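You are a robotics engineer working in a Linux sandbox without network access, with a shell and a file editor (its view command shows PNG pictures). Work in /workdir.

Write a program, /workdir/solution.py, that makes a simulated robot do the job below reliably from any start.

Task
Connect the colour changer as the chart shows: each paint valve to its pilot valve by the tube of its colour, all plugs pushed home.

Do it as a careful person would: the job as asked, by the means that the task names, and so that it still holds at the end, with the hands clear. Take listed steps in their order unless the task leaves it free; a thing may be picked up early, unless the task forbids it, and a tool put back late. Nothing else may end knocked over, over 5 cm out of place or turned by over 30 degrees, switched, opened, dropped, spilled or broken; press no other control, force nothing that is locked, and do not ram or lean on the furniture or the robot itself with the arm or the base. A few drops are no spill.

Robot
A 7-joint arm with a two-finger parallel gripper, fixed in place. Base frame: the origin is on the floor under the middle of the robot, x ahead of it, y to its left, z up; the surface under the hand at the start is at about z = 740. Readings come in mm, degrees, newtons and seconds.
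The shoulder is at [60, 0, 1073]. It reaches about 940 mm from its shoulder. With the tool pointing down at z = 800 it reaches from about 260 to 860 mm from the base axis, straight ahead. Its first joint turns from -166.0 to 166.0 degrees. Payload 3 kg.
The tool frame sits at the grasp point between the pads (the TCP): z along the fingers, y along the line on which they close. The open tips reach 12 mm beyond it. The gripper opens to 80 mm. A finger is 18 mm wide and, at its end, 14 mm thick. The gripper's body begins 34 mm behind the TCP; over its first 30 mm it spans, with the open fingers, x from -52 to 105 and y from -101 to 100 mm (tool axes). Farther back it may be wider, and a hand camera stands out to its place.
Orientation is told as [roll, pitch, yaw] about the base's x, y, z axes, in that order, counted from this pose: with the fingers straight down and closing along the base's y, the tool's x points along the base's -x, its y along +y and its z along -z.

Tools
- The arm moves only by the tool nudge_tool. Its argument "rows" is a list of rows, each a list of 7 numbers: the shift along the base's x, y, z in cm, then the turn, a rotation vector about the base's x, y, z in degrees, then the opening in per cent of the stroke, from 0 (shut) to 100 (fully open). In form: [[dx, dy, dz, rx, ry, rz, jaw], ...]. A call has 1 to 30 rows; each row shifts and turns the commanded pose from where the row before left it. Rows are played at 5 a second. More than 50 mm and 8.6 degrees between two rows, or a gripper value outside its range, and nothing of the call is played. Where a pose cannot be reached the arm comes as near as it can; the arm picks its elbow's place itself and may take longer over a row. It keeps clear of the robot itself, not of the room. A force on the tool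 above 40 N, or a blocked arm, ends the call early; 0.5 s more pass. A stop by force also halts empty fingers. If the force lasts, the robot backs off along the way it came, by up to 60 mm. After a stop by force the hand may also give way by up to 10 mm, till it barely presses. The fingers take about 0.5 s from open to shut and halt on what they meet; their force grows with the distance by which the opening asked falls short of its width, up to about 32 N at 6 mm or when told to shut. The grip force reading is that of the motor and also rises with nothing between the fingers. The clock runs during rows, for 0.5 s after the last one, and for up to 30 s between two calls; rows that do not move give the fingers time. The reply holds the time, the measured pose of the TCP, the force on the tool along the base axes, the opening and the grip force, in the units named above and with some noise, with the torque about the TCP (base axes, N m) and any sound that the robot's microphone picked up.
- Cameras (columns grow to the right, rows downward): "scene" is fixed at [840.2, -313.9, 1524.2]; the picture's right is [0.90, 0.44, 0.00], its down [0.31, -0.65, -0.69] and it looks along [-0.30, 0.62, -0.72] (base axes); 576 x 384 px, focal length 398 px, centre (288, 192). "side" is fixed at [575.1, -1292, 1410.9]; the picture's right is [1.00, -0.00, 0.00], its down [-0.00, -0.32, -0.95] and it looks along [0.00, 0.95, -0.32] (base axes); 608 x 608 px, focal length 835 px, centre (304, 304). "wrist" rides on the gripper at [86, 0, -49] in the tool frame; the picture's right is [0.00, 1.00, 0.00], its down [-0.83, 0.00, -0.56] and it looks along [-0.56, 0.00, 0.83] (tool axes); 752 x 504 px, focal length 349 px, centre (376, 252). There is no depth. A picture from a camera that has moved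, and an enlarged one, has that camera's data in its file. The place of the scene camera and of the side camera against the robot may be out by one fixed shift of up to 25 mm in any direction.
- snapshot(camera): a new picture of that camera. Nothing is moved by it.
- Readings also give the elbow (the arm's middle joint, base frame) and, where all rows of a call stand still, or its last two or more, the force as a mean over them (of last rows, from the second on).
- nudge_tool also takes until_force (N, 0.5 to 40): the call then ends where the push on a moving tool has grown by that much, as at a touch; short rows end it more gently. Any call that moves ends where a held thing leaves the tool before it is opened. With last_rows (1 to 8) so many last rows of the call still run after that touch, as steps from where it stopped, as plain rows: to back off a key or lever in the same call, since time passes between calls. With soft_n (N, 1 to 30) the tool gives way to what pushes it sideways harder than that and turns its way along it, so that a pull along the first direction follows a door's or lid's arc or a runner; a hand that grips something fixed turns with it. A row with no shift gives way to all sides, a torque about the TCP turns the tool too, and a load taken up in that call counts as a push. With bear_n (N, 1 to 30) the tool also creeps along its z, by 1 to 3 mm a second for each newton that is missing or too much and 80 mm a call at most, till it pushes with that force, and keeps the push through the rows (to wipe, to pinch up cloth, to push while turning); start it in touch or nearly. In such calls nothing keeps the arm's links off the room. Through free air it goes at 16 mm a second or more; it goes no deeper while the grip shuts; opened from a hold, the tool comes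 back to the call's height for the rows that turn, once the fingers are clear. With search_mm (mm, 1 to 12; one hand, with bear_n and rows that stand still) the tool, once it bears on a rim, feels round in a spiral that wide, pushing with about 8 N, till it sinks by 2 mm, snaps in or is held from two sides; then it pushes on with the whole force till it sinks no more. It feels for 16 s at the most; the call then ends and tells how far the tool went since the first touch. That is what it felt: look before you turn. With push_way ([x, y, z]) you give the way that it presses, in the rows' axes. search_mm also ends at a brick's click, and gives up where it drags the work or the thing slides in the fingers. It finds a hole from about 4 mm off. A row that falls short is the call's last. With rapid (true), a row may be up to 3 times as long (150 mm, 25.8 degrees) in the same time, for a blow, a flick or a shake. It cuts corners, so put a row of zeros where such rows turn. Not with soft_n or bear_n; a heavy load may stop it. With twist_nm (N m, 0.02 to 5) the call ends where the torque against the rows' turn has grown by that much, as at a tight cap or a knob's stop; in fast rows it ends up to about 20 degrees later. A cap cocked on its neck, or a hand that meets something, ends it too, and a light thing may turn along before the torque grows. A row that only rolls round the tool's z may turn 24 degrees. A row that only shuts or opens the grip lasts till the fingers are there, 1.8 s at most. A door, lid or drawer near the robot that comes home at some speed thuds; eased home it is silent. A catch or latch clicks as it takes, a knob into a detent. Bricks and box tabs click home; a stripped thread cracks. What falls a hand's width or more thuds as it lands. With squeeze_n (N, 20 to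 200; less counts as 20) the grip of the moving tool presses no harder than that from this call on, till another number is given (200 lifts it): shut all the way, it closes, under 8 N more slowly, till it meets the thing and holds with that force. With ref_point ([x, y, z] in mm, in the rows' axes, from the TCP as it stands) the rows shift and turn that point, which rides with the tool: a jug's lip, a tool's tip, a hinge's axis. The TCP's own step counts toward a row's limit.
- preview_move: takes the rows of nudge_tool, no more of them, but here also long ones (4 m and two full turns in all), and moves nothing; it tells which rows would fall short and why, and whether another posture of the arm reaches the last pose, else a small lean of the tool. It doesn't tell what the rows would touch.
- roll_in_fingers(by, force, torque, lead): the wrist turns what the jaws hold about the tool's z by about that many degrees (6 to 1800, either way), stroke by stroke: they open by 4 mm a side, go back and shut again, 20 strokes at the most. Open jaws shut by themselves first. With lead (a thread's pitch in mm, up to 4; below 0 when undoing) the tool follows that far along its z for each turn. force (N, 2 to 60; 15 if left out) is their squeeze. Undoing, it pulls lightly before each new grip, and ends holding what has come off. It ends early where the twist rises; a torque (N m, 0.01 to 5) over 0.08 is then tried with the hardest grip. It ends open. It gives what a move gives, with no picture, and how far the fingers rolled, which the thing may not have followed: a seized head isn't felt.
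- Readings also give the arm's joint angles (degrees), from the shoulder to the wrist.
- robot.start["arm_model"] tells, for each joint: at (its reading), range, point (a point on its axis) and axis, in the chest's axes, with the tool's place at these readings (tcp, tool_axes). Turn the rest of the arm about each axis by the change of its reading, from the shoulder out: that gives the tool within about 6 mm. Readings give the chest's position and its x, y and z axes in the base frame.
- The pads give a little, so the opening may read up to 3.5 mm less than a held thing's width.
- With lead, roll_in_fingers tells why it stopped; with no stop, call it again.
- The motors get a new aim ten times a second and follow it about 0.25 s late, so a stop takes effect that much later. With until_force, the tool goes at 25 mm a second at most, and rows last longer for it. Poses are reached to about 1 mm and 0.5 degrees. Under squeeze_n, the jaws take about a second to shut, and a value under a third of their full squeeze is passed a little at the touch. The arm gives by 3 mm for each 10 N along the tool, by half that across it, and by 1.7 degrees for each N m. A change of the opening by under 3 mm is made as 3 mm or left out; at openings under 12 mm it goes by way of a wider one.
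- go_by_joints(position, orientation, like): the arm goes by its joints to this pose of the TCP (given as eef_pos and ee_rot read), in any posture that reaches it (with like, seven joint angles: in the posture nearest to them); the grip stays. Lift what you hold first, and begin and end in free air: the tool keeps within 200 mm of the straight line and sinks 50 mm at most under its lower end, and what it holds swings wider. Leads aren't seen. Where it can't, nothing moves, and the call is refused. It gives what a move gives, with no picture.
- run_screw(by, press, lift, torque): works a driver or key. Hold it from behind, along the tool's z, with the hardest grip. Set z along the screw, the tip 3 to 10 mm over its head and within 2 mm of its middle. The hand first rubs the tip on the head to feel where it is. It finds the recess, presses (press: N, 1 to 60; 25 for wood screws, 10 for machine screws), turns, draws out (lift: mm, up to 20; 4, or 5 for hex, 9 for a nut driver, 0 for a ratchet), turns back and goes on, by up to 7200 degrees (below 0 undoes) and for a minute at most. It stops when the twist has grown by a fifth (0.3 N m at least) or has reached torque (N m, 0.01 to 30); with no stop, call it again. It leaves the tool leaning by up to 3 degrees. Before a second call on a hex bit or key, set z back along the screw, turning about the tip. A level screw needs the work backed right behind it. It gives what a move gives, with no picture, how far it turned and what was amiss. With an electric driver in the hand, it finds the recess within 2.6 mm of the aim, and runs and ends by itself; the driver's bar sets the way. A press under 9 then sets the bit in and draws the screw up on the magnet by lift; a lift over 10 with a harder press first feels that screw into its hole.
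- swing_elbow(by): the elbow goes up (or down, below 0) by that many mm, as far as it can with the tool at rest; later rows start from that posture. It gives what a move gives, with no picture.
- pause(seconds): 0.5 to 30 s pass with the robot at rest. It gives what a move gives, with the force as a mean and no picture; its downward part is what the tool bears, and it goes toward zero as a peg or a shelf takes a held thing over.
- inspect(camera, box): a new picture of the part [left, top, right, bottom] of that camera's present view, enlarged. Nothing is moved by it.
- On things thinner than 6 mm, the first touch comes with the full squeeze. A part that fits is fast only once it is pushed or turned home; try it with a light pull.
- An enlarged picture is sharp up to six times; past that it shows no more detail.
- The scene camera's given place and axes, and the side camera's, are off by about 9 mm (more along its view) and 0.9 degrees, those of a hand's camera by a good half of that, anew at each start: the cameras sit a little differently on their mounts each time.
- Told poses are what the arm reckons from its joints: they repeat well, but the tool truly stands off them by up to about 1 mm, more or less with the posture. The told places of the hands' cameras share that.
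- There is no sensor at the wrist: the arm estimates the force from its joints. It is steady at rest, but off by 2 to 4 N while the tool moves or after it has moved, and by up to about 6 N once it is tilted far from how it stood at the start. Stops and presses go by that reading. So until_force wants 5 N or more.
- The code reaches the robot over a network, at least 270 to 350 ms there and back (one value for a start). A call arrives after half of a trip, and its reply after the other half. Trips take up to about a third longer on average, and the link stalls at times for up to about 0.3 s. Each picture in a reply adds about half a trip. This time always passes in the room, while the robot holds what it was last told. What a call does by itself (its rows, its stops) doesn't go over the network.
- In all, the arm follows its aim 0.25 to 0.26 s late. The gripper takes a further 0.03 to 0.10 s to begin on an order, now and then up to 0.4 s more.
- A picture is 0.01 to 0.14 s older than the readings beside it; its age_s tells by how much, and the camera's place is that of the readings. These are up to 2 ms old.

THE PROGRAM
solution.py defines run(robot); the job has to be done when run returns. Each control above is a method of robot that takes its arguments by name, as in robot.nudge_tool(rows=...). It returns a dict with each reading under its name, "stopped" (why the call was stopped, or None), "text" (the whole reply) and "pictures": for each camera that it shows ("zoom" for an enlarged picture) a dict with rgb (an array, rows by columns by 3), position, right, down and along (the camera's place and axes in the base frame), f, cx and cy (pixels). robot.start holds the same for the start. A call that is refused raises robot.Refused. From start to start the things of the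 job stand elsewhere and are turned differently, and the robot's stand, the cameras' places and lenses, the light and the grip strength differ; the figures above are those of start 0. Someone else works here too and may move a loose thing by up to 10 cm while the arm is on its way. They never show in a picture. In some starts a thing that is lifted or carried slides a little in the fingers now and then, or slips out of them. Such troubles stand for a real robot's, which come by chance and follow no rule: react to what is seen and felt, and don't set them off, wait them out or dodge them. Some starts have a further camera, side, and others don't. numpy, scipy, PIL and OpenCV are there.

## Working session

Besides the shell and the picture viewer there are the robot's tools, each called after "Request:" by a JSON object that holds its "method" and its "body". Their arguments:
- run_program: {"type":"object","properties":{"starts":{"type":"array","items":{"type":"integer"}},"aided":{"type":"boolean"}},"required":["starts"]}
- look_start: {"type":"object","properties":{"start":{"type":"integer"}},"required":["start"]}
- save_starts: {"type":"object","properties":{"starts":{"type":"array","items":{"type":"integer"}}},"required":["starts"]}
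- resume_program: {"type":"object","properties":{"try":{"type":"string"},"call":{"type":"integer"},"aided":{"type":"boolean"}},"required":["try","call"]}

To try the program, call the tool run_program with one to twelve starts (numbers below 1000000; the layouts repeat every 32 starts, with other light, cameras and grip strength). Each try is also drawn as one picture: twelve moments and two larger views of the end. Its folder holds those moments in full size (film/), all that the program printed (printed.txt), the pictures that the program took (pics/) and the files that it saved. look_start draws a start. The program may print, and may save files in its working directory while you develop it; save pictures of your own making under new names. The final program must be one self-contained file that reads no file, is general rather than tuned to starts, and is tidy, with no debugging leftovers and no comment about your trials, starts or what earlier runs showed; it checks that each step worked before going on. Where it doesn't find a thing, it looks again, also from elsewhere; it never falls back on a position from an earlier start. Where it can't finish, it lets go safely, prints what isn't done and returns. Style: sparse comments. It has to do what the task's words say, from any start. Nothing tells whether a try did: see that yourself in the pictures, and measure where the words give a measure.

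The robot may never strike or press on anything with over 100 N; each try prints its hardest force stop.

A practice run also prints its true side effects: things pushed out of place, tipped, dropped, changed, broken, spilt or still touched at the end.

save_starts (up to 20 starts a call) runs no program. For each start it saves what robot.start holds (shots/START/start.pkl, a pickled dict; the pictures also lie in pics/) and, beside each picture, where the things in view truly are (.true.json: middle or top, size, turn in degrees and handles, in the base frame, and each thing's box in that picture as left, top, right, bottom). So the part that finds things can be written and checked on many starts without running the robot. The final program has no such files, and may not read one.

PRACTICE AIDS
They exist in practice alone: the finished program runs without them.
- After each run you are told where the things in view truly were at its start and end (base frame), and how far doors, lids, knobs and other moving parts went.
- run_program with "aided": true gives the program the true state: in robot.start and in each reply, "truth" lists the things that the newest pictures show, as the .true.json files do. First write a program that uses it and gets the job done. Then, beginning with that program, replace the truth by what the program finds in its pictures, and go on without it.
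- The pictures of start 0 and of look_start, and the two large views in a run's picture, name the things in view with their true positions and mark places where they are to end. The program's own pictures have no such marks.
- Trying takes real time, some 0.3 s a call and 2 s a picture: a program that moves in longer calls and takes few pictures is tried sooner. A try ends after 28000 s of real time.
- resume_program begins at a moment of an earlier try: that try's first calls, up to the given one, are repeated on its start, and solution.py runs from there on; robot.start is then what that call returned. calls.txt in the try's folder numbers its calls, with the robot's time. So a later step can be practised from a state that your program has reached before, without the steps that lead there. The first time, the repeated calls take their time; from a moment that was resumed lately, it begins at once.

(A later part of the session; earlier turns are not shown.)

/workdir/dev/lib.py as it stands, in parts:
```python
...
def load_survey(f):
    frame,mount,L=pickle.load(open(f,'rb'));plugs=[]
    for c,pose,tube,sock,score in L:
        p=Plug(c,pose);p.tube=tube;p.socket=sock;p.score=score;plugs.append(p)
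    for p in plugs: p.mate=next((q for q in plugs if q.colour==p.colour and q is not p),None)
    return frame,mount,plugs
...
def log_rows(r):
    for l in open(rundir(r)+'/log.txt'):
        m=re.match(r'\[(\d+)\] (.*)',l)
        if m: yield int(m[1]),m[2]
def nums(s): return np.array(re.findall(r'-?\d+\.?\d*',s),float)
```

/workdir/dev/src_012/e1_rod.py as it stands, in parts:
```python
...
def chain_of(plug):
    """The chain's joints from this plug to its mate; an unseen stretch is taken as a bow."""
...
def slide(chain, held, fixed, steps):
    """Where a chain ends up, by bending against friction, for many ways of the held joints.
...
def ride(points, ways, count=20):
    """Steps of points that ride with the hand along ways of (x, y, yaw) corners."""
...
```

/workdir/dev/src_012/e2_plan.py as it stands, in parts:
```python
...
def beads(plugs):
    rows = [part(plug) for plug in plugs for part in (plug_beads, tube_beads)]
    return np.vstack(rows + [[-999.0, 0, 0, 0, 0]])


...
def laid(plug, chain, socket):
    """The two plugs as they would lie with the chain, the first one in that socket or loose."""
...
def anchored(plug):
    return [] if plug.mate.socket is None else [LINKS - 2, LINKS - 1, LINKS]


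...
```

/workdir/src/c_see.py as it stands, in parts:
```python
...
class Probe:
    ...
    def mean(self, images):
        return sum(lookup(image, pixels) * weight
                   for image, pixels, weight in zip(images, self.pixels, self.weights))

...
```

View /workdir/pics/a.png

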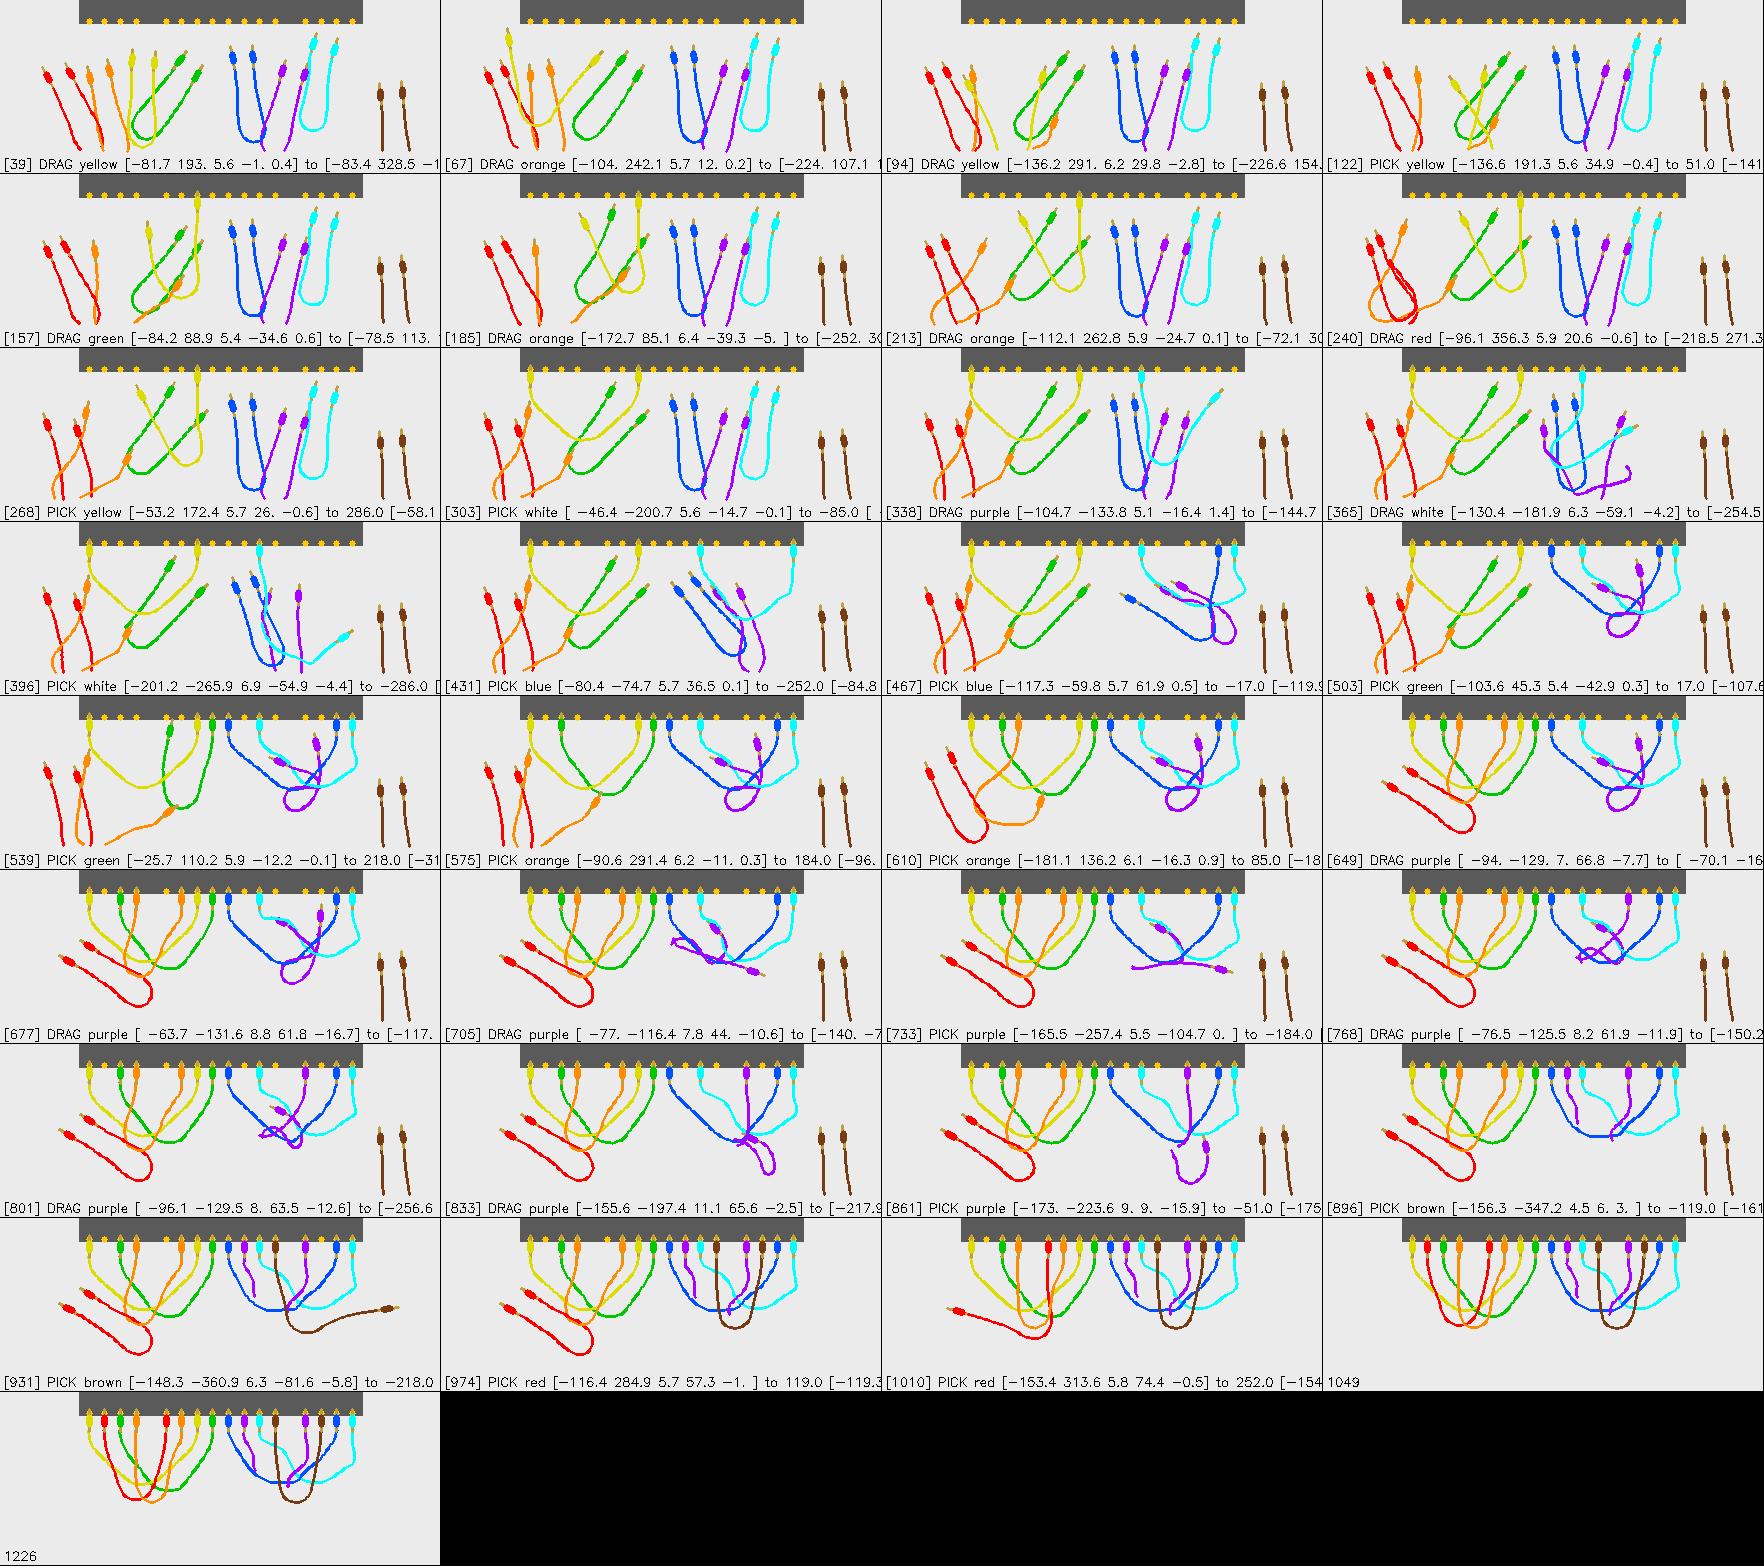

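```bash
cd /workdir/dev; cat ../src/e1_rod.py; cat > t21.py <<'EOF'
import lib
from lib import *
lib.LOG=lambda *a:0
rows=[]
for d in sorted(sum([glob.glob(f'/workdir/runs/{a}_start*') for a in sys.argv[1:]],[])):
    r=os.path.basename(d);L=list(log_rows(r))
    for i,(c,l) in enumerate(L):
        if not l.startswith('DRAG'): continue
        before=[x for _,x in L[:i] if x.startswith('plan')][-1];nxt=[(cc,x) for cc,x in L[i:] if x.startswith('plan')]
        if not nxt: continue
        failed=any(x=='PICK FAILED' for cc,x in L if c<cc<nxt[0][0])
        n=nums(l);frame,mount,plugs=load_survey(f'{d}/{c:04d}_survey.pkl');_,_,after=load_survey(f'{d}/{nxt[0][0]:04d}_survey.pkl')
        col=l.split()[1];p=min([p for p in plugs if p.colour==col],key=lambda p:np.linalg.norm(p.pos-n[:3]));ch=chain_of(p);bt='True' in l
        k=np.linalg.norm((ch[1:]+ch[:-1])/2-n[8:10],axis=1).argmin();j=[k,k+1] if bt else [0,1,2]
        way=[np.r_[n[8:10],n[11]],n[5:8]];res=slide(ch,j,anchored(p),ride(ch[j],[way]))[0]
        sw=np.linspace(ch,res,15)[2:];sw=sw[np.linalg.norm(sw-ch,axis=-1)>12]
        touched={q.colour for q in plugs if q.colour!=col and len(sw) and np.linalg.norm(beads([q])[:,None,:2]-sw,axis=-1).min()<8}
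        moved=[min(np.linalg.norm(q.pos-a.pos) for a in after if a.colour==q.colour) for q in plugs if q.colour!=col and q.score]
        err=max(min(np.linalg.norm(e.pos-a.pos) for a in after if a.colour==col) for e in laid(p,res,None))
        rows.append((len(touched),r[4:],c,j[0],int(np.linalg.norm(way[1][:2]-way[0][:2])),n[-1],float(before.split()[1]),round(float(before.split()[1])-float(nxt[0][1].split()[1]),1),int(sum(m>10 for m in moved)),int(err),failed))
for t in range(5):
    x=[r for r in rows if r[0]==t and not r[-1]]
    if x: print('touched',t,'n',len(x),'gain',np.mean([r[7] for r in x]).round(1),[r[7] for r in x],'moved',np.mean([r[8] for r in x]).round(1),'err',np.median([r[9] for r in x]))
for lo,hi in ((0,60),(60,110),(110,160),(160,300)):
    x=[r for r in rows if lo<=r[4]<hi and not r[-1]];print('dist',lo,len(x),'gain',np.mean([r[7] for r in x]).round(1),'moved',np.mean([r[8] for r in x]).round(1),'err',np.median([r[9] for r in x]))
for lo,hi in ((0,1),(1,6),(6,10),(10,30)):
    x=[r for r in rows if lo<=r[3]<hi and not r[-1]];print('joint',lo,len(x),'gain',np.mean([r[7] for r in x]).round(1),'moved',np.mean([r[8] for r in x]).round(1),'err',np.median([r[9] for r in x]))
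print('ok',sorted(float(r[5]) for r in rows if not r[-1] and r[5]>1.2),'failed',sorted(float(r[5]) for r in rows if r[-1]))
EOF
python3 t21.py 011 012
```

```text
# A tube with its two plugs as a chain of links on the bench
LINK, LINKS = 20.0, 22
BENDING, PLUG_DRAG = 2600.0, 5.0


def resample(line, count):
    arc = np.r_[0, np.linalg.norm(np.diff(line, axis=0), axis=1).cumsum()]
    return np.stack([np.interp(np.linspace(0, arc[-1], count), arc, column) for column in line.T], 1)


def chain_of(plug):
    """The chain's joints from this plug to its mate; an unseen stretch is taken as a bow."""
    line, back = plug.tube[:, :2], plug.mate.tube[::-1, :2]
    full = int(TUBE_LENGTH / TUBE_STEP) + 1
    if len(line) < len(back):
        line = line[:max(full - len(back), 1)]
    else:
        back = back[-max(full - len(line), 1):]
    gap, missing = back[0] - line[-1], TUBE_STEP * (full + 1 - len(line) - len(back))
    middle, out = line[-1] + gap / 2, unit(gap[::-1] * [1, -1])
    out *= np.sign(out @ (middle - (line[-5:][0] + back[:5][-1]) / 2))
    depth = 0.5 * np.sqrt(max(missing ** 2 - 1.5 * gap @ gap, 0))
    turn = np.linspace(0, np.pi, 9)[:, None]
    bow = middle - gap / 2 * np.cos(turn) + depth * out * np.sin(turn)
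    ends = PLUG_TAIL + LINK * np.array([2.0, 1])
    return np.vstack([plug.along(ends)[:, :2], resample(np.vstack([line, bow, back]), LINKS - 3),
                      plug.mate.along(ends[::-1])[:, :2]])


def slide(chain, held, fixed, steps):
    """Where a chain ends up, by bending against friction, for many ways of the held joints.

    steps: (way, step, held joint, xy); fixed: the joints that stay in a socket.
    """
    index = np.arange(LINKS + 1)
    drag = np.where((index < 3) | (index > LINKS - 3), PLUG_DRAG, 1.0)
    lengths = np.linalg.norm(np.diff(chain, axis=0), axis=1)
    angles = np.unwrap(np.radians(yaw_of(np.diff(chain, axis=0))))
    middle = np.exp(-0.5 * ((index[1:-1] - LINKS / 2) / 1.3) ** 2)
    rest = 0.95 * np.pi * np.sign(np.diff(angles) @ middle ** 0.3) * middle / middle.sum()
    stiffness = BENDING * np.r_[50, 2, np.ones(LINKS - 5), 2, 50]
    bend = np.c_[np.zeros((LINKS - 1, 2)), np.diff(np.eye(LINKS), axis=0)]
    elastic = bend.T @ (stiffness[:, None] * bend) + np.diag(np.r_[0, 0, np.full(LINKS, BENDING)])
    before = np.tri(LINKS + 1, LINKS, -1)
    state = np.tile(np.r_[chain[0], angles], (len(steps), 1))

    def shape():
        links = lengths * np.exp(1j * state[:, 2:])
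        return state[:, :1] + 1j * state[:, 1:2] + links @ before.T, links

    for step in np.moveaxis(steps @ [1, 1j], 1, 0):
        start = shape()[0]
        for slack in (3.0, 0.5, 0.2, 0.1):
            joints, links = shape()
            weight, target = drag / (abs(joints - start) + slack), start.copy()
            wall = (joints.real > -6) & (abs(joints.imag) < 307)
            weight[wall], target[wall] = weight[wall] + 3, -6 + 1j * joints.imag[wall]
            weight[:, held], target[:, held] = 3000, step
            weight[:, fixed], target[:, fixed] = 3000, chain[fixed] @ [1, 1j]
            jacobian = np.concatenate([np.broadcast_to([1, 1j], joints.shape + (2,)),
                                       1j * links[:, None] * before], 2)
            weighted = (jacobian.conj() * weight[..., None]).swapaxes(1, 2)
            force = (weighted @ (target - joints)[..., None]).real
            force -= ((stiffness * (state @ bend.T - rest)) @ bend)[..., None]
            state += np.linalg.solve((weighted @ jacobian).real + elastic, force)[..., 0]
    joints = shape()[0]
    return np.stack([joints.real, joints.imag], -1)


def ride(points, ways, count=20):
    """Steps of points that ride with the hand along ways of (x, y, yaw) corners."""
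    poses = np.array([resample(np.array(way, float), count + 1) for way in ways])
    places, turns = poses[..., :2] @ [1, 1j], np.exp(1j * np.radians(poses[..., 2] - poses[:, :1, 2]))
    moved = places[:, 1:, None] + turns[:, 1:, None] * (points @ [1, 1j] - places[:, :1, None])
    return np.stack([moved.real, moved.imag], -1)


touched 0 n 12 gain 6.6 [5.5, 5.4, 6.9, 12.7, 2.6, 5.6, 6.7, 9.9, 5.4, 7.2, 6.3, 5.6] moved 0.0 err 36.0
touched 1 n 19 gain 5.3 [5.8, 10.3, 0.4, 5.6, 6.3, 0.4, 6.4, 6.4, 4.0, 5.1, 6.9, 7.4, 6.7, 6.3, -1.8, 6.0, 7.0, 6.0, 5.7] moved 0.3 err 13.0
touched 2 n 26 gain 2.2 [0.7, 4.3, 3.4, 0.4, 0.9, 4.4, -0.1, 0.4, 5.1, -2.6, 7.5, 5.7, -0.7, 5.0, 0.6, 7.4, 4.6, 1.8, 0.9, -0.1, -2.2, -2.4, 1.8, 5.6, 0.5, 4.4] moved 1.3 err 24.5
touched 3 n 13 gain 4.4 [6.2, 5.7, 16.7, 3.0, -5.8, 11.5, 7.9, 3.7, 5.3, -2.6, 1.0, -0.2, 5.3] moved 1.4 err 24.0
touched 4 n 2 gain 3.4 [4.0, 2.9] moved 1.5 err 38.0
dist 0 10 gain 2.7 moved 1.0 err 11.0
dist 60 21 gain 4.6 moved 0.4 err 14.0
dist 110 25 gain 4.8 moved 0.8 err 34.0
dist 160 16 gain 3.7 moved 1.3 err 31.5
joint 0 16 gain 2.8 moved 0.9 err 14.5
joint 1 35 gain 4.6 moved 0.6 err 22.0
joint 6 15 gain 5.0 moved 1.1 err 34.0
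joint 10 6 gain 3.6 moved 1.2 err 33.5
ok [1.27, 1.43, 2.93, 3.69, 4.86, 5.31, 5.65, 6.27] failed [4.35, 4.49, 4.5, 4.74, 4.82, 5.39, 6.26, 6.74, 7.02, 7.24, 7.5, 8.64]
```

```bash
cd /workdir && ls && ls src dev && wc -l src/*.py && cat src/h_job.py
```

```text
__pycache__
dev
pics
runs
shots
solution.py
src
start0
dev:
base.py
build.sh
c_socket_with_gap.py
cal.py
cal0.pkl
devhooks.py
ed.py
lib.py
mont.py
seq.py
src_010
src_012
stat.sh
t1.py
t10.py
t11.py
t12.py
t13.py
t14.py
t15.py
t16.py
t17.py
t18.py
t19.py
t2.py
t20.py
t21.py
t3.py
t4.py
t5.py
t6.py
t7.py
t8.py
t9.py
tr.sh
u.py
zm.py

src:
a_core.py
b_fixture.py
c_see.py
c_socket.py
d_chart.py
e1_rod.py
e2_plan.py
f_arm.py
g_setup.py
h_job.py
  116 src/a_core.py
   75 src/b_fixture.py
  342 src/c_see.py
   32 src/c_socket.py
   73 src/d_chart.py
   77 src/e1_rod.py
  343 src/e2_plan.py
  144 src/f_arm.py
   51 src/g_setup.py
  275 src/h_job.py
 1528 total
def read_wiring(arm):
    """For each colour the y of its paint valve's socket and of its pilot valve's."""
    def sight(pos, lean):
        return Sight(arm.picture_from(np.array(pos), tool_axes(0, lean)), arm.frame, arm.mount)

    for back, aside, up in ((0, 0, 0), (20, 50, 20), (20, -50, 20), (-10, 0, 40), (40, 0, -10)):
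        digits = pilot_digits([sight([-100 - back, y + aside / 3, 150], 22) for y in (-235, 235)])
        pilots = digits is not None and read_chart(sight([-40 - back, aside, 325 + up], 35), digits)
        if pilots:
            return {colour: (y, PILOT_Y[pilots[colour]]) for colour, y in zip(COLOURS, PAINT_Y)}
    raise GiveUp("the chart could not be read")


class Job:
    def __init__(self, arm):
        self.arm = arm
        self.sockets = {}
        # Sockets whose plug is known to be in, was heard to snap, has had its last press
        self.seated, self.latched, self.pressed = set(), set(), set()
        self.looks = 0

    def sight(self, picture):
        return Sight(picture, self.arm.frame, self.arm.mount)

    def sweep(self, stations):
        stations = stations[::-1] if self.arm.pos[1] > 0 else stations
        return [self.sight(self.arm.picture_of(target, eye)) for target, eye in stations]

    def overhead(self):
        self.looks += 1
        ys = np.linspace(-370, 370, 8) + 20 * (self.looks % 3 - 1)
        return self.sweep([([-100, y, 0], [-205, y, 265]) if n % 2 else ([-85, y, 0], [-115, y, 290])
                           for n, y in enumerate(ys)])

    def aslant(self):
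        ys = np.linspace(-420, 420, 10) + 20 * (self.looks % 3 - 1)
        return self.sweep([([-110, y, 0], [-250, 0.9 * y, 175]) if n % 2 else ([-160, y, 0], [-190, 0.8 * y, 300])
                           for n, y in enumerate(ys)])

    def holds_plug(self):
        return 9 < self.arm.width < 13.5

    def let_go(self):
        arm = self.arm
        if arm.opening < 5:
            arm.move(opening=max(arm.width + 7.5, 14))
        arm.move(arm.pos - 60 * arm.axes[:, 2], step=20)

    def offset_seen(self, move):
        """How far to the side the thing to be grasped now lies; None if it is not there."""
        plug, grasp = move.plug, move.grasp
        sight, side = self.sight(self.arm.picture()), grasp.axes[:, 1]
        if move.by_tube:
            offsets = np.arange(-5, 5.1, 0.5)
            mask = sight.sample(sight.masks[plug.colour], grasp.spot + offsets[:, None] * side) / 255
            LOG("hover tube", mask.max(), mask @ offsets / (mask.sum() + 1e-6))  # DEV
            return side * np.clip(mask @ offsets / mask.sum(), -2, 2) if mask.max() > 0.3 else None
        pose, support = fit_plug([sight], plug.colour, plug.pose,
                                 lambda pose: (pose - plug.pose) * [0.3, 0.3, 1, 0.1, 0.5])
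        aside, score = (pose[:3] - plug.pos) @ side, plug_score([sight] * 2, plug.colour, plug.pose)
        LOG("hover", pose - plug.pose, aside, support, score)  # DEV
        if support < 0.3 or score < 0.2 or abs(aside) > 3.5 or abs(pose[3] - plug.pose[3]) > 12:
            return None
        return side * aside

    def pick(self, move):
        arm, grasp = self.arm, move.grasp
        arm.travel(np.r_[grasp.hover[:2], 150], grasp.axes)
        offset = self.offset_seen(move) if arm.settle(grasp.hover, grasp.axes) else None
        if offset is None:
            return False
        pos = grasp.pos + offset
        arm.move(opening=grasp.opening)
        arm.ease_to(pos - move.by_tube * 2 * UP, grasp.axes)
        LOG("down", arm.pos - pos, arm.force)  # DEV
        if move.by_tube:
            arm.move(arm.pos + 0.9 * UP)
        if np.linalg.norm(arm.pos - pos) < 3:
            arm.move(opening=1.5 * move.by_tube, rest=1)
            LOG("shut", arm.width)  # DEV
            if 2 < arm.width < 6.5 if move.by_tube else self.holds_plug():
                return True
        self.let_go()
        return False

    def lay_down(self):
        arm = self.arm
        arm.ease_to(np.r_[arm.pos[:2], 17])
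        self.let_go()

    def shift(self, move):
        arm, poses = self.arm, move.poses()
        if not arm.follow(poses, step=20, until_force=11):
            LOG("SNAG", arm.pos, arm.force)  # DEV
            back = poses[0][0] - arm.pos
            arm.move(arm.pos + back * [1, 1, 0] * min(30 / (np.linalg.norm(back) + 1), 1), step=20)
        LOG("shifted", self.arm.pos, self.arm.force, self.arm.width)  # DEV
        self.lay_down()

    def push(self, line, lead, rises=(0,)):
        """Keeps the arm's aim so far ahead along the socket's line until the plug gives no more."""
        arm = self.arm
        for _ in range(4):
            x = arm.pos[0]
            way = [(x + 4, 0)] + [(min(x + lead, -4), rise) for rise in rises]
            arm.follow([(np.array([aim, line[1], line[2] + rise]), None) for aim, rise in way], step=2.5, rest=1)
            LOG("push", arm.pos, arm.force, arm.width, arm.heard, bool(arm.reading["stopped"]))  # DEV
            if arm.pos[0] < x + 0.8:
                break
            if "snap" in arm.heard:
                lead, rises = 8, (0,)

    def push_home(self, y, line):
        """Pushes the held plug home, rocking it if it binds, and opens the fingers."""
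        arm = self.arm
        self.push(line, 11)
        if "snap" not in arm.heard and y not in self.latched:
            LOG("ROCK")  # DEV
            self.push(line, 13.5, (0, 2.5, -2.5, 0))
        if "snap" in arm.heard:
            self.latched.add(y)
            self.seated.add(y)
        arm.move(arm.pos + [1, 0, 0], step=5)
        arm.move(opening=max(arm.width + 7, 19))

    def press(self, y):
        """Takes a fresh grip on the plug in a socket and pushes it home; False if none is felt."""
        arm, spot = self.arm, np.array([PRESS_X, y, SOCKET_Z + GRIP_ABOVE - 1])
        arm.ease_to(spot, tool_axes(0, LEAN))
        if np.linalg.norm(arm.pos - spot) > 3:
            return False
        arm.move(opening=0, rest=1)
        arm.heard.discard("snap")
        LOG("press", y, arm.pos, arm.width)  # DEV
        if not 9 < arm.width < 17:
            return False
        self.push_home(y, arm.pos)
        return True

    def last_press(self, y):
        arm, axes = self.arm, tool_axes(0, LEAN)
        hover = np.array([PRESS_X, y, SOCKET_Z + GRIP_ABOVE]) - 50 * axes[:, 2]
        arm.travel(np.r_[hover[:2], 150], axes)
        if not (arm.settle(hover, axes, opening=19) and self.press(y)):
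            LOG("NOT FELT", y)  # DEV
            self.seated.discard(y)
        elif y in self.latched:
            self.pressed.add(y)
        self.let_go()

    def probe(self, mouth):
        """How far the held plug's pin goes in from that place of the tool."""
        arm, near = self.arm, mouth - [6, 0, 0]
        arm.follow([(np.r_[near[0] - 5, line[1:]], None) for line in (arm.pos, mouth)], step=8)
        arm.settle(near, step=8)
        if abs(arm.pos - near)[1:].max() > 0.5:
            arm.settle(near)
        for _ in range(2):
            arm.move(mouth + [9, 0, 0], step=2, until_force=12)
            LOG("entry", arm.pos - mouth, arm.force, bool(arm.reading["stopped"]))  # DEV
            if arm.pos[0] > mouth[0] + 4:
                break
        return arm.pos[0] - mouth[0]

    def enter(self, move):
        """Sets the held plug's pin into its socket; returns a point on the line to push along, or None."""
        arm, grasp, y, axes = self.arm, move.grasp, move.socket, tool_axes(0, LEAN)
        ahead = ((move.plug.pos - grasp.pos) @ heading(grasp.yaw, grasp.lean - LEAN)
                 + abs(wrap(grasp.yaw - move.plug.pose[3])) / 8)
        held = np.array([ahead, 0, -GRIP_ABOVE])
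        front = np.array([-14 - PLUG_TIP, y, SOCKET_Z - 17]) - held
        arm.move(np.r_[front[:2], 65], axes)
        for rises in ((0, 2.4, -2.4, 4.8), (0, -4.8, 1.2, -1.2, 7.2)):
            if not arm.settle(front, axes, step=12) or not self.holds_plug():
                return None
            close_up = arm.robot.inspect(camera="wrist", box=BETWEEN_FINGERS)["pictures"]["zoom"]
            plug, hole = find_held(arm.view(close_up), arm.pos + held, y)
            mouth, line = (arm.pos + hole - plug.along(part) for part in (PLUG_TIP, -3.0))
            depths = []
            for rise in rises:
                depths.append(self.probe(mouth + rise * UP))
                if depths[-1] > min(4.5, min(depths) + 3.5) or "snap" in arm.heard:
                    return line
                if np.ptp(depths) > 3.5 and self.probe(mouth + rises[np.argmax(depths)] * UP) > min(depths) + 3:
                    return line
                LOG("MISS")  # DEV
            arm.move(mouth - [12, 0, 0], step=5)
        return None

    def connect(self, move):
        arm, y = self.arm, move.socket
        carried = arm.follow(move.poses(), step=20) and self.holds_plug()
        line = self.enter(move) if carried else None
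        if line is not None:
            self.latched.discard(y)
            self.push_home(y, line)
            for _ in range(2):
                if y not in self.latched: LOG("NO SNAP")  # DEV
                if y in self.latched or not self.press(y):
                    break
            self.let_go()
        elif arm.width > 2:
            LOG("ENTER FAILED" if carried else "CARRY FAILED", arm.width, arm.reading["stopped"])  # DEV
            if carried:
                arm.follow(move.poses()[::-1] + [(move.grasp.pos + 20 * UP, None)], step=20)
            self.lay_down()
        else:
            LOG("LOST")  # DEV
            self.let_go()

    def survey(self, planner):
        """Looks the bench over and returns the next move, or None."""
        if "pop" in self.arm.heard:
            LOG("POP")  # DEV
            self.seated.clear()
            self.pressed.clear()
        self.arm.heard.clear()
        sights, found = [], []
        for look in (self.overhead, self.aslant):
            more = look()
            sights += more
            found = find_plugs(more, self.sockets, self.seated, found)
            plugs = join_up(sights, found)
            SAVE("survey", (self.arm.frame, self.arm.mount, [(p.colour, p.pose, p.tube, p.socket, p.score) for p in plugs]))  # DEV
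            LOG("survey" if look == self.overhead else "SURVEY2", len(found), "seated", sum(p.socket is not None for p in plugs), "latched", len(self.latched))  # DEV
            move = planner.choose(plugs)
            if len(found) == len(SOCKET_Y) or move and move.socket is not None:
                break
        self.seated = {plug.socket for plug in found} - {None}
        return move

    def work(self):
        arm = self.arm
        calibrate(arm, find_changer(arm))
        self.sockets = read_wiring(arm)
        planner, idle = Planner(arm, self.sockets), 0
        while idle < 5 and len(planner.tried) < 90:
            move = self.survey(planner)
            idle = 0 if move else idle + 1
            if move:
                LOG("PICK" if move.socket else "DRAG", move.plug.colour, move.plug.pose, "to", move.socket or np.array(move.way[-1]), move.grasp.pos, move.grasp.yaw, move.grasp.lean, move.by_tube, "cost", move.cost, move.grasp.cost)  # DEV
                planner.tried.append(move)
                self.pressed.clear()
                if not self.pick(move):
                    LOG("PICK FAILED")  # DEV
                    continue
                if move.socket is None:
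                    self.shift(move)
                else:
                    self.connect(move)
            elif self.seated == set(SOCKET_Y):
                if self.pressed == self.seated:
                    return
                for y in sorted(self.seated - self.pressed):
                    self.last_press(y)
        raise GiveUp("no further plug could be brought home")


def run(robot):
    robot = Counted(robot)  # DEV
    arm = Arm(robot)
    job = Job(arm)
    try:
        job.work()
        for y in (235, 68, -68, -235): arm.picture_of([-10, y, 40], [-60, y, 235]), robot.inspect(camera="wrist", box=[216, 200, 536, 304])  # DEV
        print("All eight tubes are connected as the chart shows.")
    except (GiveUp, robot.Refused) as reason:
        if arm.opening < 5 and arm.pos[0] < -40:
            job.lay_down()
        elif arm.pos[2] < 100:
            job.let_go()
        arm.move(np.r_[arm.pos[:2], max(arm.pos[2], 180)])
        home = job.latched & job.seated
        left = [colour for colour in COLOURS if not home.issuperset(job.sockets.get(colour, [None]))]
        print(f"Not done: {', '.join(left) or 'the last check of the plugs'} ({reason}).")
```

```bash
cd /workdir && cat src/e2_plan.py
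```

```text
LEAN, CARRY_Z = 25.0, 75.0
GRIP_BACK, GRIP_ABOVE, PRESS_X = 5.5, 9.2, -23.0
BLOCKED, BURIED = 3.5, 6.0
HAND = np.array([(x * u, y * v, z) for u in (-1, 1) for v in (-1, -0.5, 0, 0.5, 1)
                 for x, y, z in ((9, 28, 12), (10, 40, -24), (20, 102, -34), (20, 102, -70), (28, 102, -110))]
                + [(x, y * v, z) for v in (-1, 0, 1)
                   for x, y, z in ((-52, 17, -48), (-52, 17, -86), (98, 45, -49), (113, 45, -70))])


class Grasp:
    """spot: the point to be held; pos: the tool's place."""

    def __init__(self, spot, pos, yaw, lean, opening, cost):
        self.spot, self.pos, self.yaw, self.lean, self.opening, self.cost = spot, pos, yaw, lean, opening, cost

    @property
    def axes(self):
        return tool_axes(self.yaw, self.lean)

    @property
    def hover(self):
        return self.pos - 65 * self.axes[:, 2]


class Move:
    """Takes a plug to a socket or, without one, lays plug or tube elsewhere; way: (x, y, yaw) corners."""

    def __init__(self, plug, grasp, way, cost, socket=None, by_tube=False, height=CARRY_Z):
        self.plug, self.grasp, self.way, self.cost = plug, grasp, way, cost
        self.socket, self.by_tube, self.height = socket, by_tube, height
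        self.before = self.after = None
        self.twist, self.hindrances = 0.0, {}

    def poses(self):
        return [(np.array([x, y, self.height]), tool_axes(yaw, self.grasp.lean)) for x, y, yaw in self.way]


def plug_beads(plug):
    """Obstacles are rows of (x, y, z, radius, rigid)."""
    stations = np.arange(-20, 24, 3.0)
    radii = np.interp(stations, [-22, -14, -10, 10, 14], [3, 4.5, PLUG_R, PLUG_R, 2.5])
    return np.c_[plug.along(stations), radii, np.full(len(radii), plug.socket is not None)]


def tube_beads(plug):
    index = np.arange(len(plug.tube))
    return np.c_[plug.tube.clip([-1e4, -1e4, TUBE_R]), np.full(len(index), TUBE_R),
                 (index < 2) & (plug.socket is not None)]


def beads(plugs):
    rows = [part(plug) for plug in plugs for part in (plug_beads, tube_beads)]
    return np.vstack(rows + [[-999.0, 0, 0, 0, 0]])


def far_end(plug):
    """Beads of the mate and of the tube beyond this plug's trace."""
    return np.vstack([plug_beads(plug.mate), tube_beads(plug.mate)[:max(68 - len(plug.tube), 0)]])


def lowest(lean):
    """The tool's height at which the fingertips just clear the bench."""
    return 12 * np.cos(np.radians(lean)) + 9 * np.sin(np.radians(abs(lean))) + 1


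def crowding(pos, axes, opening, things, doubt=0.0):
    """Cost of what the fingers would meet on their way in to each of several grasps."""
    x, y, z = np.moveaxis((things[:, :3] - pos[:, None]) @ axes, -1, 0)

    def gap(thickness):
        outside = np.stack([abs(x) - 9, abs(y) - opening[:, None] / 2 - thickness, z - 12])
        return np.linalg.norm(outside.clip(0), axis=0) + outside.max(0).clip(None, 0) - things[:, 3]

    tip, flank = gap(14.5), gap(14.5 + 12 * ramp(z, -6, -24))
    room = np.where(things[:, 4] > 0, flank, tip + 2 * ramp(things[:, 2], 10, 20)).min(1)
    return (0.7 * (3 - room).clip(0) + 0.05 * (-flank.min(1)).clip(0)
            + 0.3 * ramp(room, 10, 0) + doubt * ramp(room, 25, 3))


def hand_cost(arm, pos, axes):
    points = pos[:, None] + HAND @ axes.swapaxes(1, 2)
    height = changer_height(points, 3)
    hits = ((height > 0) & (points[..., 2] < height + 3)).any(1)
    return np.where(hits | (arm.stretch(pos, axes) > REACH), np.inf, 0)


def wrist_cost(arm, pos, yaw):
    """Grows as the hand turns aside, steeply toward the ends of the last joint's range."""
    return (yaw / 125) ** 2 + ((yaw - yaw_of(-arm.inward(pos)) - 35) / 130) ** 8


def laid(plug, chain, socket):
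    """The two plugs as they would lie with the chain, the first one in that socket or loose."""
    line = resample(chain[2:-2], int(TUBE_LENGTH / TUBE_STEP) + 1)
    droop = (SOCKET_Z - TUBE_R) * np.cos(np.pi / 2 * ramp(TUBE_STEP * np.arange(len(line)), 0, 120)) ** 2
    tube = np.c_[line, 4 + droop * (socket is not None) + droop[::-1] * (plug.mate.socket is not None)]
    pair = []
    for joints, own, y in ((chain, tube, socket), (chain[::-1], tube[::-1], plug.mate.socket)):
        pose = [*(0.1 * joints[0] + 0.9 * joints[1]), PLUG_R, yaw_of(joints[0] - joints[2]), 0]
        pair.append(Plug(plug.colour, pose if y is None else seat(y)))
        pair[-1].tube, pair[-1].socket, pair[-1].score, pair[-1].doubt = own, y, 1.0, 0.9
    pair[0].mate, pair[1].mate = pair[1], pair[0]
    return tuple(pair)


def crosses_itself(chain):
    joints = chain @ [1, 1j]
    side = ((joints - joints[:-1, None]) * np.diff(joints).conj()[:, None]).imag
    straddles = side[:, :-1] * side[:, 1:] < -1e-3
    return (straddles & straddles.T).any()


def winding(chain):
    return wrap(np.diff(yaw_of(np.diff(chain, axis=0)))).sum()


def threading(move, pair):
    """Cost of lifting a plug out through a connected tube's bow, which is then drawn along to the socket."""
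    bow = cv2.convexHull(np.vstack([end.tube for end in pair])[:, :2].astype(np.float32))
    inside = cv2.pointPolygonTest(bow, move.plug.along(PLUG_TAIL)[:2].tolist(), False) > 0
    return 2.5 * inside * ramp(sum(abs(end.socket - move.socket) for end in pair), 235, 330)


def anchored(plug):
    return [] if plug.mate.socket is None else [LINKS - 2, LINKS - 1, LINKS]


class Planner:
    """Chooses moves that leave the other loose plugs free to be grasped."""

    def __init__(self, arm, sockets):
        self.arm, self.sockets = arm, sockets
        self.tried = []

    def best(self, colour, spot, pos, yaw, lean, opening, cost, things, doubt=0.0):
        axes = tool_axes(yaw, lean)
        things = things[np.linalg.norm(things[:, :2] - spot[:2], axis=1).argsort()[:150]]
        cost = cost + crowding(pos, axes, opening, things, doubt) + hand_cost(self.arm, pos, axes)
        for move in self.tried:
            if move.plug.colour == colour and np.linalg.norm((move.grasp.spot - spot)[:2]) < 12:
                cost = cost + 0.7 + (abs(yaw - move.grasp.yaw) < 7)
        i = cost.argmin()
        return Grasp(spot, pos[i], yaw[i], lean[i], opening[i], cost[i])

    def plug_grasp(self, plug, others, doubt=0.0):
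        """The best grasp from which a plug can be pushed home."""
        things = np.vstack([others, tube_beads(plug)[6:], far_end(plug)])
        close = things[abs(things[:, :2] - plug.pos[:2]).max(1) < 35]
        offsets = close[:, None, :3] - plug.along(np.arange(-20, 25, 4.0))
        covered = (np.linalg.norm(offsets[..., :2], axis=-1) < close[:, 3:4] + 3) & (offsets[..., 2] > 2)
        tilt = np.clip(plug.pose[4], -35, 4) if abs(plug.pose[4]) > 3.5 else 0
        skew, back, lean = grid(np.arange(-40, 41, 10), [3, GRIP_BACK, 8.5], LEAN + tilt).reshape(-1, 3).T
        yaw, slant = plug.pose[3] + skew, np.radians(abs(skew))
        pos = plug.along(2 - back) - 2 * heading(yaw, tilt) + GRIP_ABOVE * heading(yaw, tilt + 90)
        flat = tilt == 0 and plug.pos[2] < PLUG_R + 2
        pos[:, 2] = np.maximum(0 if flat else pos[:, 2], lowest(lean))
        opening = 2 * (PLUG_R / np.cos(slant) + 11 * np.tan(slant) + 2.5)
        cost = ((skew / 28) ** 2 + abs(back - GRIP_BACK) / 8 + wrist_cost(self.arm, pos, yaw) + abs(tilt) / 30
                + ((plug.pose[4] - tilt) / 7) ** 2 + 1.5 * covered.any())
        return self.best(plug.colour, plug.pos, pos, yaw, lean, opening, cost, things, doubt)

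    def shifting_grasp(self, colour, spot, direction, radius, things):
        """The best grasp of a plug or tube that is only to be laid elsewhere."""
        skew, turn, lean = grid([-40, -20, 0, 20, 40], [0, 180], [0, LEAN]).reshape(-1, 3).T
        yaw, slant = wrap(direction + skew + turn), np.radians(abs(skew))
        pos = spot + (lean / 12)[:, None] * heading(yaw)
        pos[:, 2] = np.maximum(lowest(lean), spot[2] + 6)
        opening = 2 * (radius / np.cos(slant) + 9 * np.tan(slant) + 4)
        straightened = wrist_cost(self.arm, pos, yaw - direction).clip(0, 3)
        cost = (skew / 45) ** 2 + 0.5 * (wrist_cost(self.arm, pos, yaw) + straightened) + lean / 50
        return self.best(colour, spot, pos, yaw, lean, opening, cost, things)

    def insertion(self, plug, y, others=()):
        grasp = self.plug_grasp(plug, beads(others), plug.doubt)
        x0, y0 = grasp.hover[:2]
        out = min(x0, -70, -25 - 105 * np.sin(np.radians(min(abs(grasp.yaw), 90))))
        way = [(x0, y0, grasp.yaw), (out, y0, grasp.yaw), (-70, y, 0)]
        return Move(plug, grasp, way, grasp.cost if plug.score else np.inf, socket=y)

    def insertions(self, pair):
        """All insertions that can follow from a tube's lie, with the lie that each leaves."""
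        moves = []
        for plug in pair:
            for y in self.sockets[plug.colour]:
                if plug.socket is not None or plug.mate.socket == y:
                    continue
                move, chain = self.insertion(plug, y), chain_of(plug)
                way = [(*move.grasp.pos[:2], plug.pose[3]), *move.way, (-PLUG_SHOULDER - GRIP_BACK, y, 0)]
                chain = slide(chain, [0, 1, 2], anchored(plug), ride(chain[:3], [way], 15))[0]
                move.before, move.after = pair, laid(plug, chain, y)
                if plug.mate.socket is None:
                    plain_bow = 180 * np.sign(2 * y - sum(self.sockets[plug.colour]))
                    move.twist = 8 * (abs(winding(chain) - plain_bow) > 180) + 3 * crosses_itself(chain)
                    move.after[1].score = plug.mate.score
                moves += [move] + self.insertions(move.after)
        return moves

    def hindrance(self, move, pair):
        """What another tube, lying so, adds to the cost of an insertion."""
        plug = move.plug
        if pair not in move.hindrances:
            things, extra = beads(pair), 0.0
            if move.cost < BLOCKED and np.linalg.norm(things[:, :2] - plug.pos[:2], axis=1).min() < 55:
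                cost = self.plug_grasp(plug, things, max(plug.doubt, pair[0].doubt)).cost
                extra = np.clip(cost - move.cost, 0, BLOCKED)
            if None not in (pair[0].socket, pair[1].socket):
                extra += threading(move, pair)
            elif plug.doubt == pair[0].doubt == 0:
                offsets = things[:, None, :3] - plug.tube
                extra += 1.2 * (offsets[np.linalg.norm(offsets[..., :2], axis=-1) < 7, 2].sum() > 4)
            move.hindrances[pair] = extra
        return move.hindrances[pair]

    def order(self, pairs, moves):
        """Beam search for the cheapest order: its total, and (move, cost, the other tubes then) per step."""
        lies = list(pairs) + [move.after for move in moves]
        before = np.array([lies.index(move.before) for move in moves])
        table = np.array([[self.hindrance(move, lie) if lie[0].colour != move.plug.colour else 0
                           for move in moves] for lie in lies])
        own, twist = np.array([(min(move.cost, BLOCKED), move.twist) for move in moves]).T
        hold = np.array([move.plug.mate.socket is not None for move in moves])
        begun = np.array([(one.socket is None) != (other.socket is None) for one, other in lies], float)
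        states, totals = (np.arange(len(lies)) < len(pairs))[None], np.zeros(1)
        history = []
        for step in range(sum(plug.socket is None for pair in pairs for plug in pair)):
            costs = own + states @ table
            costs = np.where(costs < BLOCKED, costs, BURIED + hold + 0.2 * (costs - BLOCKED))
            parent, chosen = np.nonzero(states[:, before])
            urgency = np.where(costs < BLOCKED, 1.01, 0.995) ** step
            left_waiting = (states @ begun)[:, None] - hold
            sums = totals[parent] + (costs * urgency + twist + 2.5 * left_waiting)[parent, chosen]
            rank = sums.argsort()[:4000]
            parent, chosen, sums = parent[rank], chosen[rank], sums[rank]
            grown, every = states[parent], np.arange(len(parent))
            grown[every, before[chosen]], grown[every, len(pairs) + chosen] = False, True
            keep = np.sort(np.unique(grown @ 2 ** np.arange(len(lies)), return_index=True)[1])
            history.append((states, costs, parent[keep], chosen[keep]))
            states, totals = grown[keep], sums[keep]
        plan, i = [], 0
        for states, costs, parent, chosen in history[::-1]:
            move, cost, i = moves[chosen[i]], costs[parent[i], chosen[i]], parent[i]
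            others = [plug for k in np.flatnonzero(states[i]) if lies[k] is not move.before for plug in lies[k]]
            plan.insert(0, (move, cost, others))
        return totals[0], plan

    def handles(self, plug, others):
        """Up to three places near a plug to shift it by: (grasp, held joints, whether on the tube)."""
        found = []
        if plug.score:
            things = np.vstack([others, far_end(plug), tube_beads(plug)[6:]])
            grasp = self.shifting_grasp(plug.colour, plug.pos, plug.pose[3], PLUG_R, things)
            found.append((grasp.cost - 0.5, grasp, [0, 1, 2], False))
        for end in (plug, plug.mate):
            own, rest = tube_beads(end), np.vstack([others, far_end(end), plug_beads(end)])
            for i in range(2, len(own) - 3, 2):
                arc = TUBE_STEP * i if end is plug else TUBE_LENGTH - TUBE_STEP * i
                if end is plug or arc > TUBE_STEP * len(plug.tube):
                    things = np.vstack([rest, own[:max(i - 7, 0)], own[i + 8:]])
                    direction, joint = yaw_of(own[i - 1] - own[i + 1]), 2 + int(arc / LINK)
                    grasp = self.shifting_grasp(plug.colour, own[i, :3], direction, TUBE_R, things)
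                    found.append((grasp.cost + arc / 80, grasp, [joint, joint + 1], True))
        chosen = []
        for _, grasp, joints, by_tube in sorted(found, key=lambda item: item[0]):
            if grasp.cost < 2 * BURIED and all(abs(joints[0] - other[1][0]) > 2 for other in chosen):
                chosen.append((grasp, joints, by_tube))
        return chosen[:3]

    def shifts(self, plug, handle, things):
        """Moves that lay a plug elsewhere by one handle, costed without regard to how it then lies."""
        (grasp, joints, by_tube), chain = handle, chain_of(plug)
        start, crossed = np.r_[grasp.pos[:2], grasp.yaw], crosses_itself(chain)
        straighten = np.clip(-yaw_of(chain[joints[0]] - chain[joints[-1]]), -90 - grasp.yaw, 170 - grasp.yaw)
        turns = [0, straighten] if joints[0] < 7 and abs(straighten) > 25 else [0]
        ends = start + grid(np.arange(-160, 81, 40), np.arange(-180, 181, 45), turns).reshape(-1, 3)
        slack = LINK * (LINKS - 1.5 - joints[-1]) - 25 if anchored(plug) else np.inf
        ends = ends[(abs(ends[:, :2] - [-165, 0]) < [105, 420]).all(1) & (abs(ends - start).max(1) > 20)
                    & (np.linalg.norm(ends[:, :2] - chain[-3], axis=1) < slack)]
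        if len(ends) == 0:
            return
        steps = ride(chain[joints], [[start, end] for end in ends], 10)
        for end, result in zip(ends, slide(chain, joints, anchored(plug), steps)):
            path = np.linspace(start, end, 12)
            beside = np.linalg.norm(things[:, None, :2] - path[:, :2], axis=-1).min(1) < 30
            height = max([30, grasp.pos[2], *(things[beside, 2] + things[beside, 3] + 20)])
            places = np.c_[path[:, :2], np.r_[np.full(11, height), 16]]
            cost = 2 + grasp.cost + 0.5 * by_tube + joints[0] / 12 + np.linalg.norm(end - start) / 250
            cost += hand_cost(self.arm, places, tool_axes(path[:, 2], grasp.lean)).max()
            cost += (-235 - result[[1, -2], 0]).clip(0).sum() / 10 + (-300 - result[:, 0]).clip(0).mean() / 15
            pushed = joints[0] > 3 and (result[1] - chain[1]) @ plug.axis[:2] > 10
            if cost < np.inf and not pushed:
                move = Move(plug, grasp, [start, end], cost + 2 * (crosses_itself(result) > crossed), None, by_tube, height)
                move.after = laid(plug, result, None)
                yield move

    def promising_shifts(self, plug, others_now, others_then):
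        things, later = beads(others_now), beads(others_then)

        def promise(move):
            costs = [self.plug_grasp(end, later, 1.5).cost for end in move.after if end.socket is None]
            if costs[0] >= BLOCKED:
                move.cost += 2 + (move.after[0].pos[0] - plug.pos[0]) / 40
            return move.cost + sum(cost if cost < BLOCKED else BURIED for cost in costs)

        for handle in self.handles(plug, things):
            yield from sorted(self.shifts(plug, handle, things), key=promise)[:3]

    def choose(self, plugs):
        """The next move, or None."""
        pairs = {plug.colour: (plug, plug.mate) for plug in plugs}
        options = {colour: self.insertions(pair) for colour, pair in pairs.items()}
        if not any(options.values()):
            return None
        total, plan = self.order(pairs.values(), sum(options.values(), []))
        LOG("plan", round(total, 1), " ".join(f"{m.plug.colour[:3]}{m.socket:.0f}:{c + m.twist:.1f}" for m, c, _ in plan))  # DEV

        def others(colour):
            return [plug for plug in plugs if plug.colour != colour]

        stuck, choices = [], []
        for move, cost, others_then in plan:
            colour = move.plug.colour
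            plug = move.plug if move.before is pairs[colour] else next(
                first.plug.mate for first, _, _ in plan if first.after is move.before)
            if cost + move.twist >= BLOCKED:
                stuck.append((plug, others_then))
            if plug is move.plug and not choices:
                direct = self.insertion(plug, move.socket, others(colour))
                if direct.cost < BLOCKED:
                    choices.append((total + 4 * (move is not plan[0][0]), direct))
                elif cost < BLOCKED:
                    stuck.append((plug, others_then))
        for plug, others_then in stuck[:3]:
            for move in self.promising_shifts(plug, others(plug.colour), others_then):
                lies = {**pairs, plug.colour: move.after}
                moves = {**options, plug.colour: self.insertions(move.after)}
                choices.append((move.cost + self.order(lies.values(), sum(moves.values(), []))[0], move))
        first = plan[0][0]
        tight = self.insertion(first.plug, first.socket, others(first.plug.colour))
        if BLOCKED <= tight.cost < BURIED:
            choices.append((total + tight.cost - BLOCKED, tight))
        return min(choices, key=lambda choice: choice[0], default=(0, None))[1]
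```

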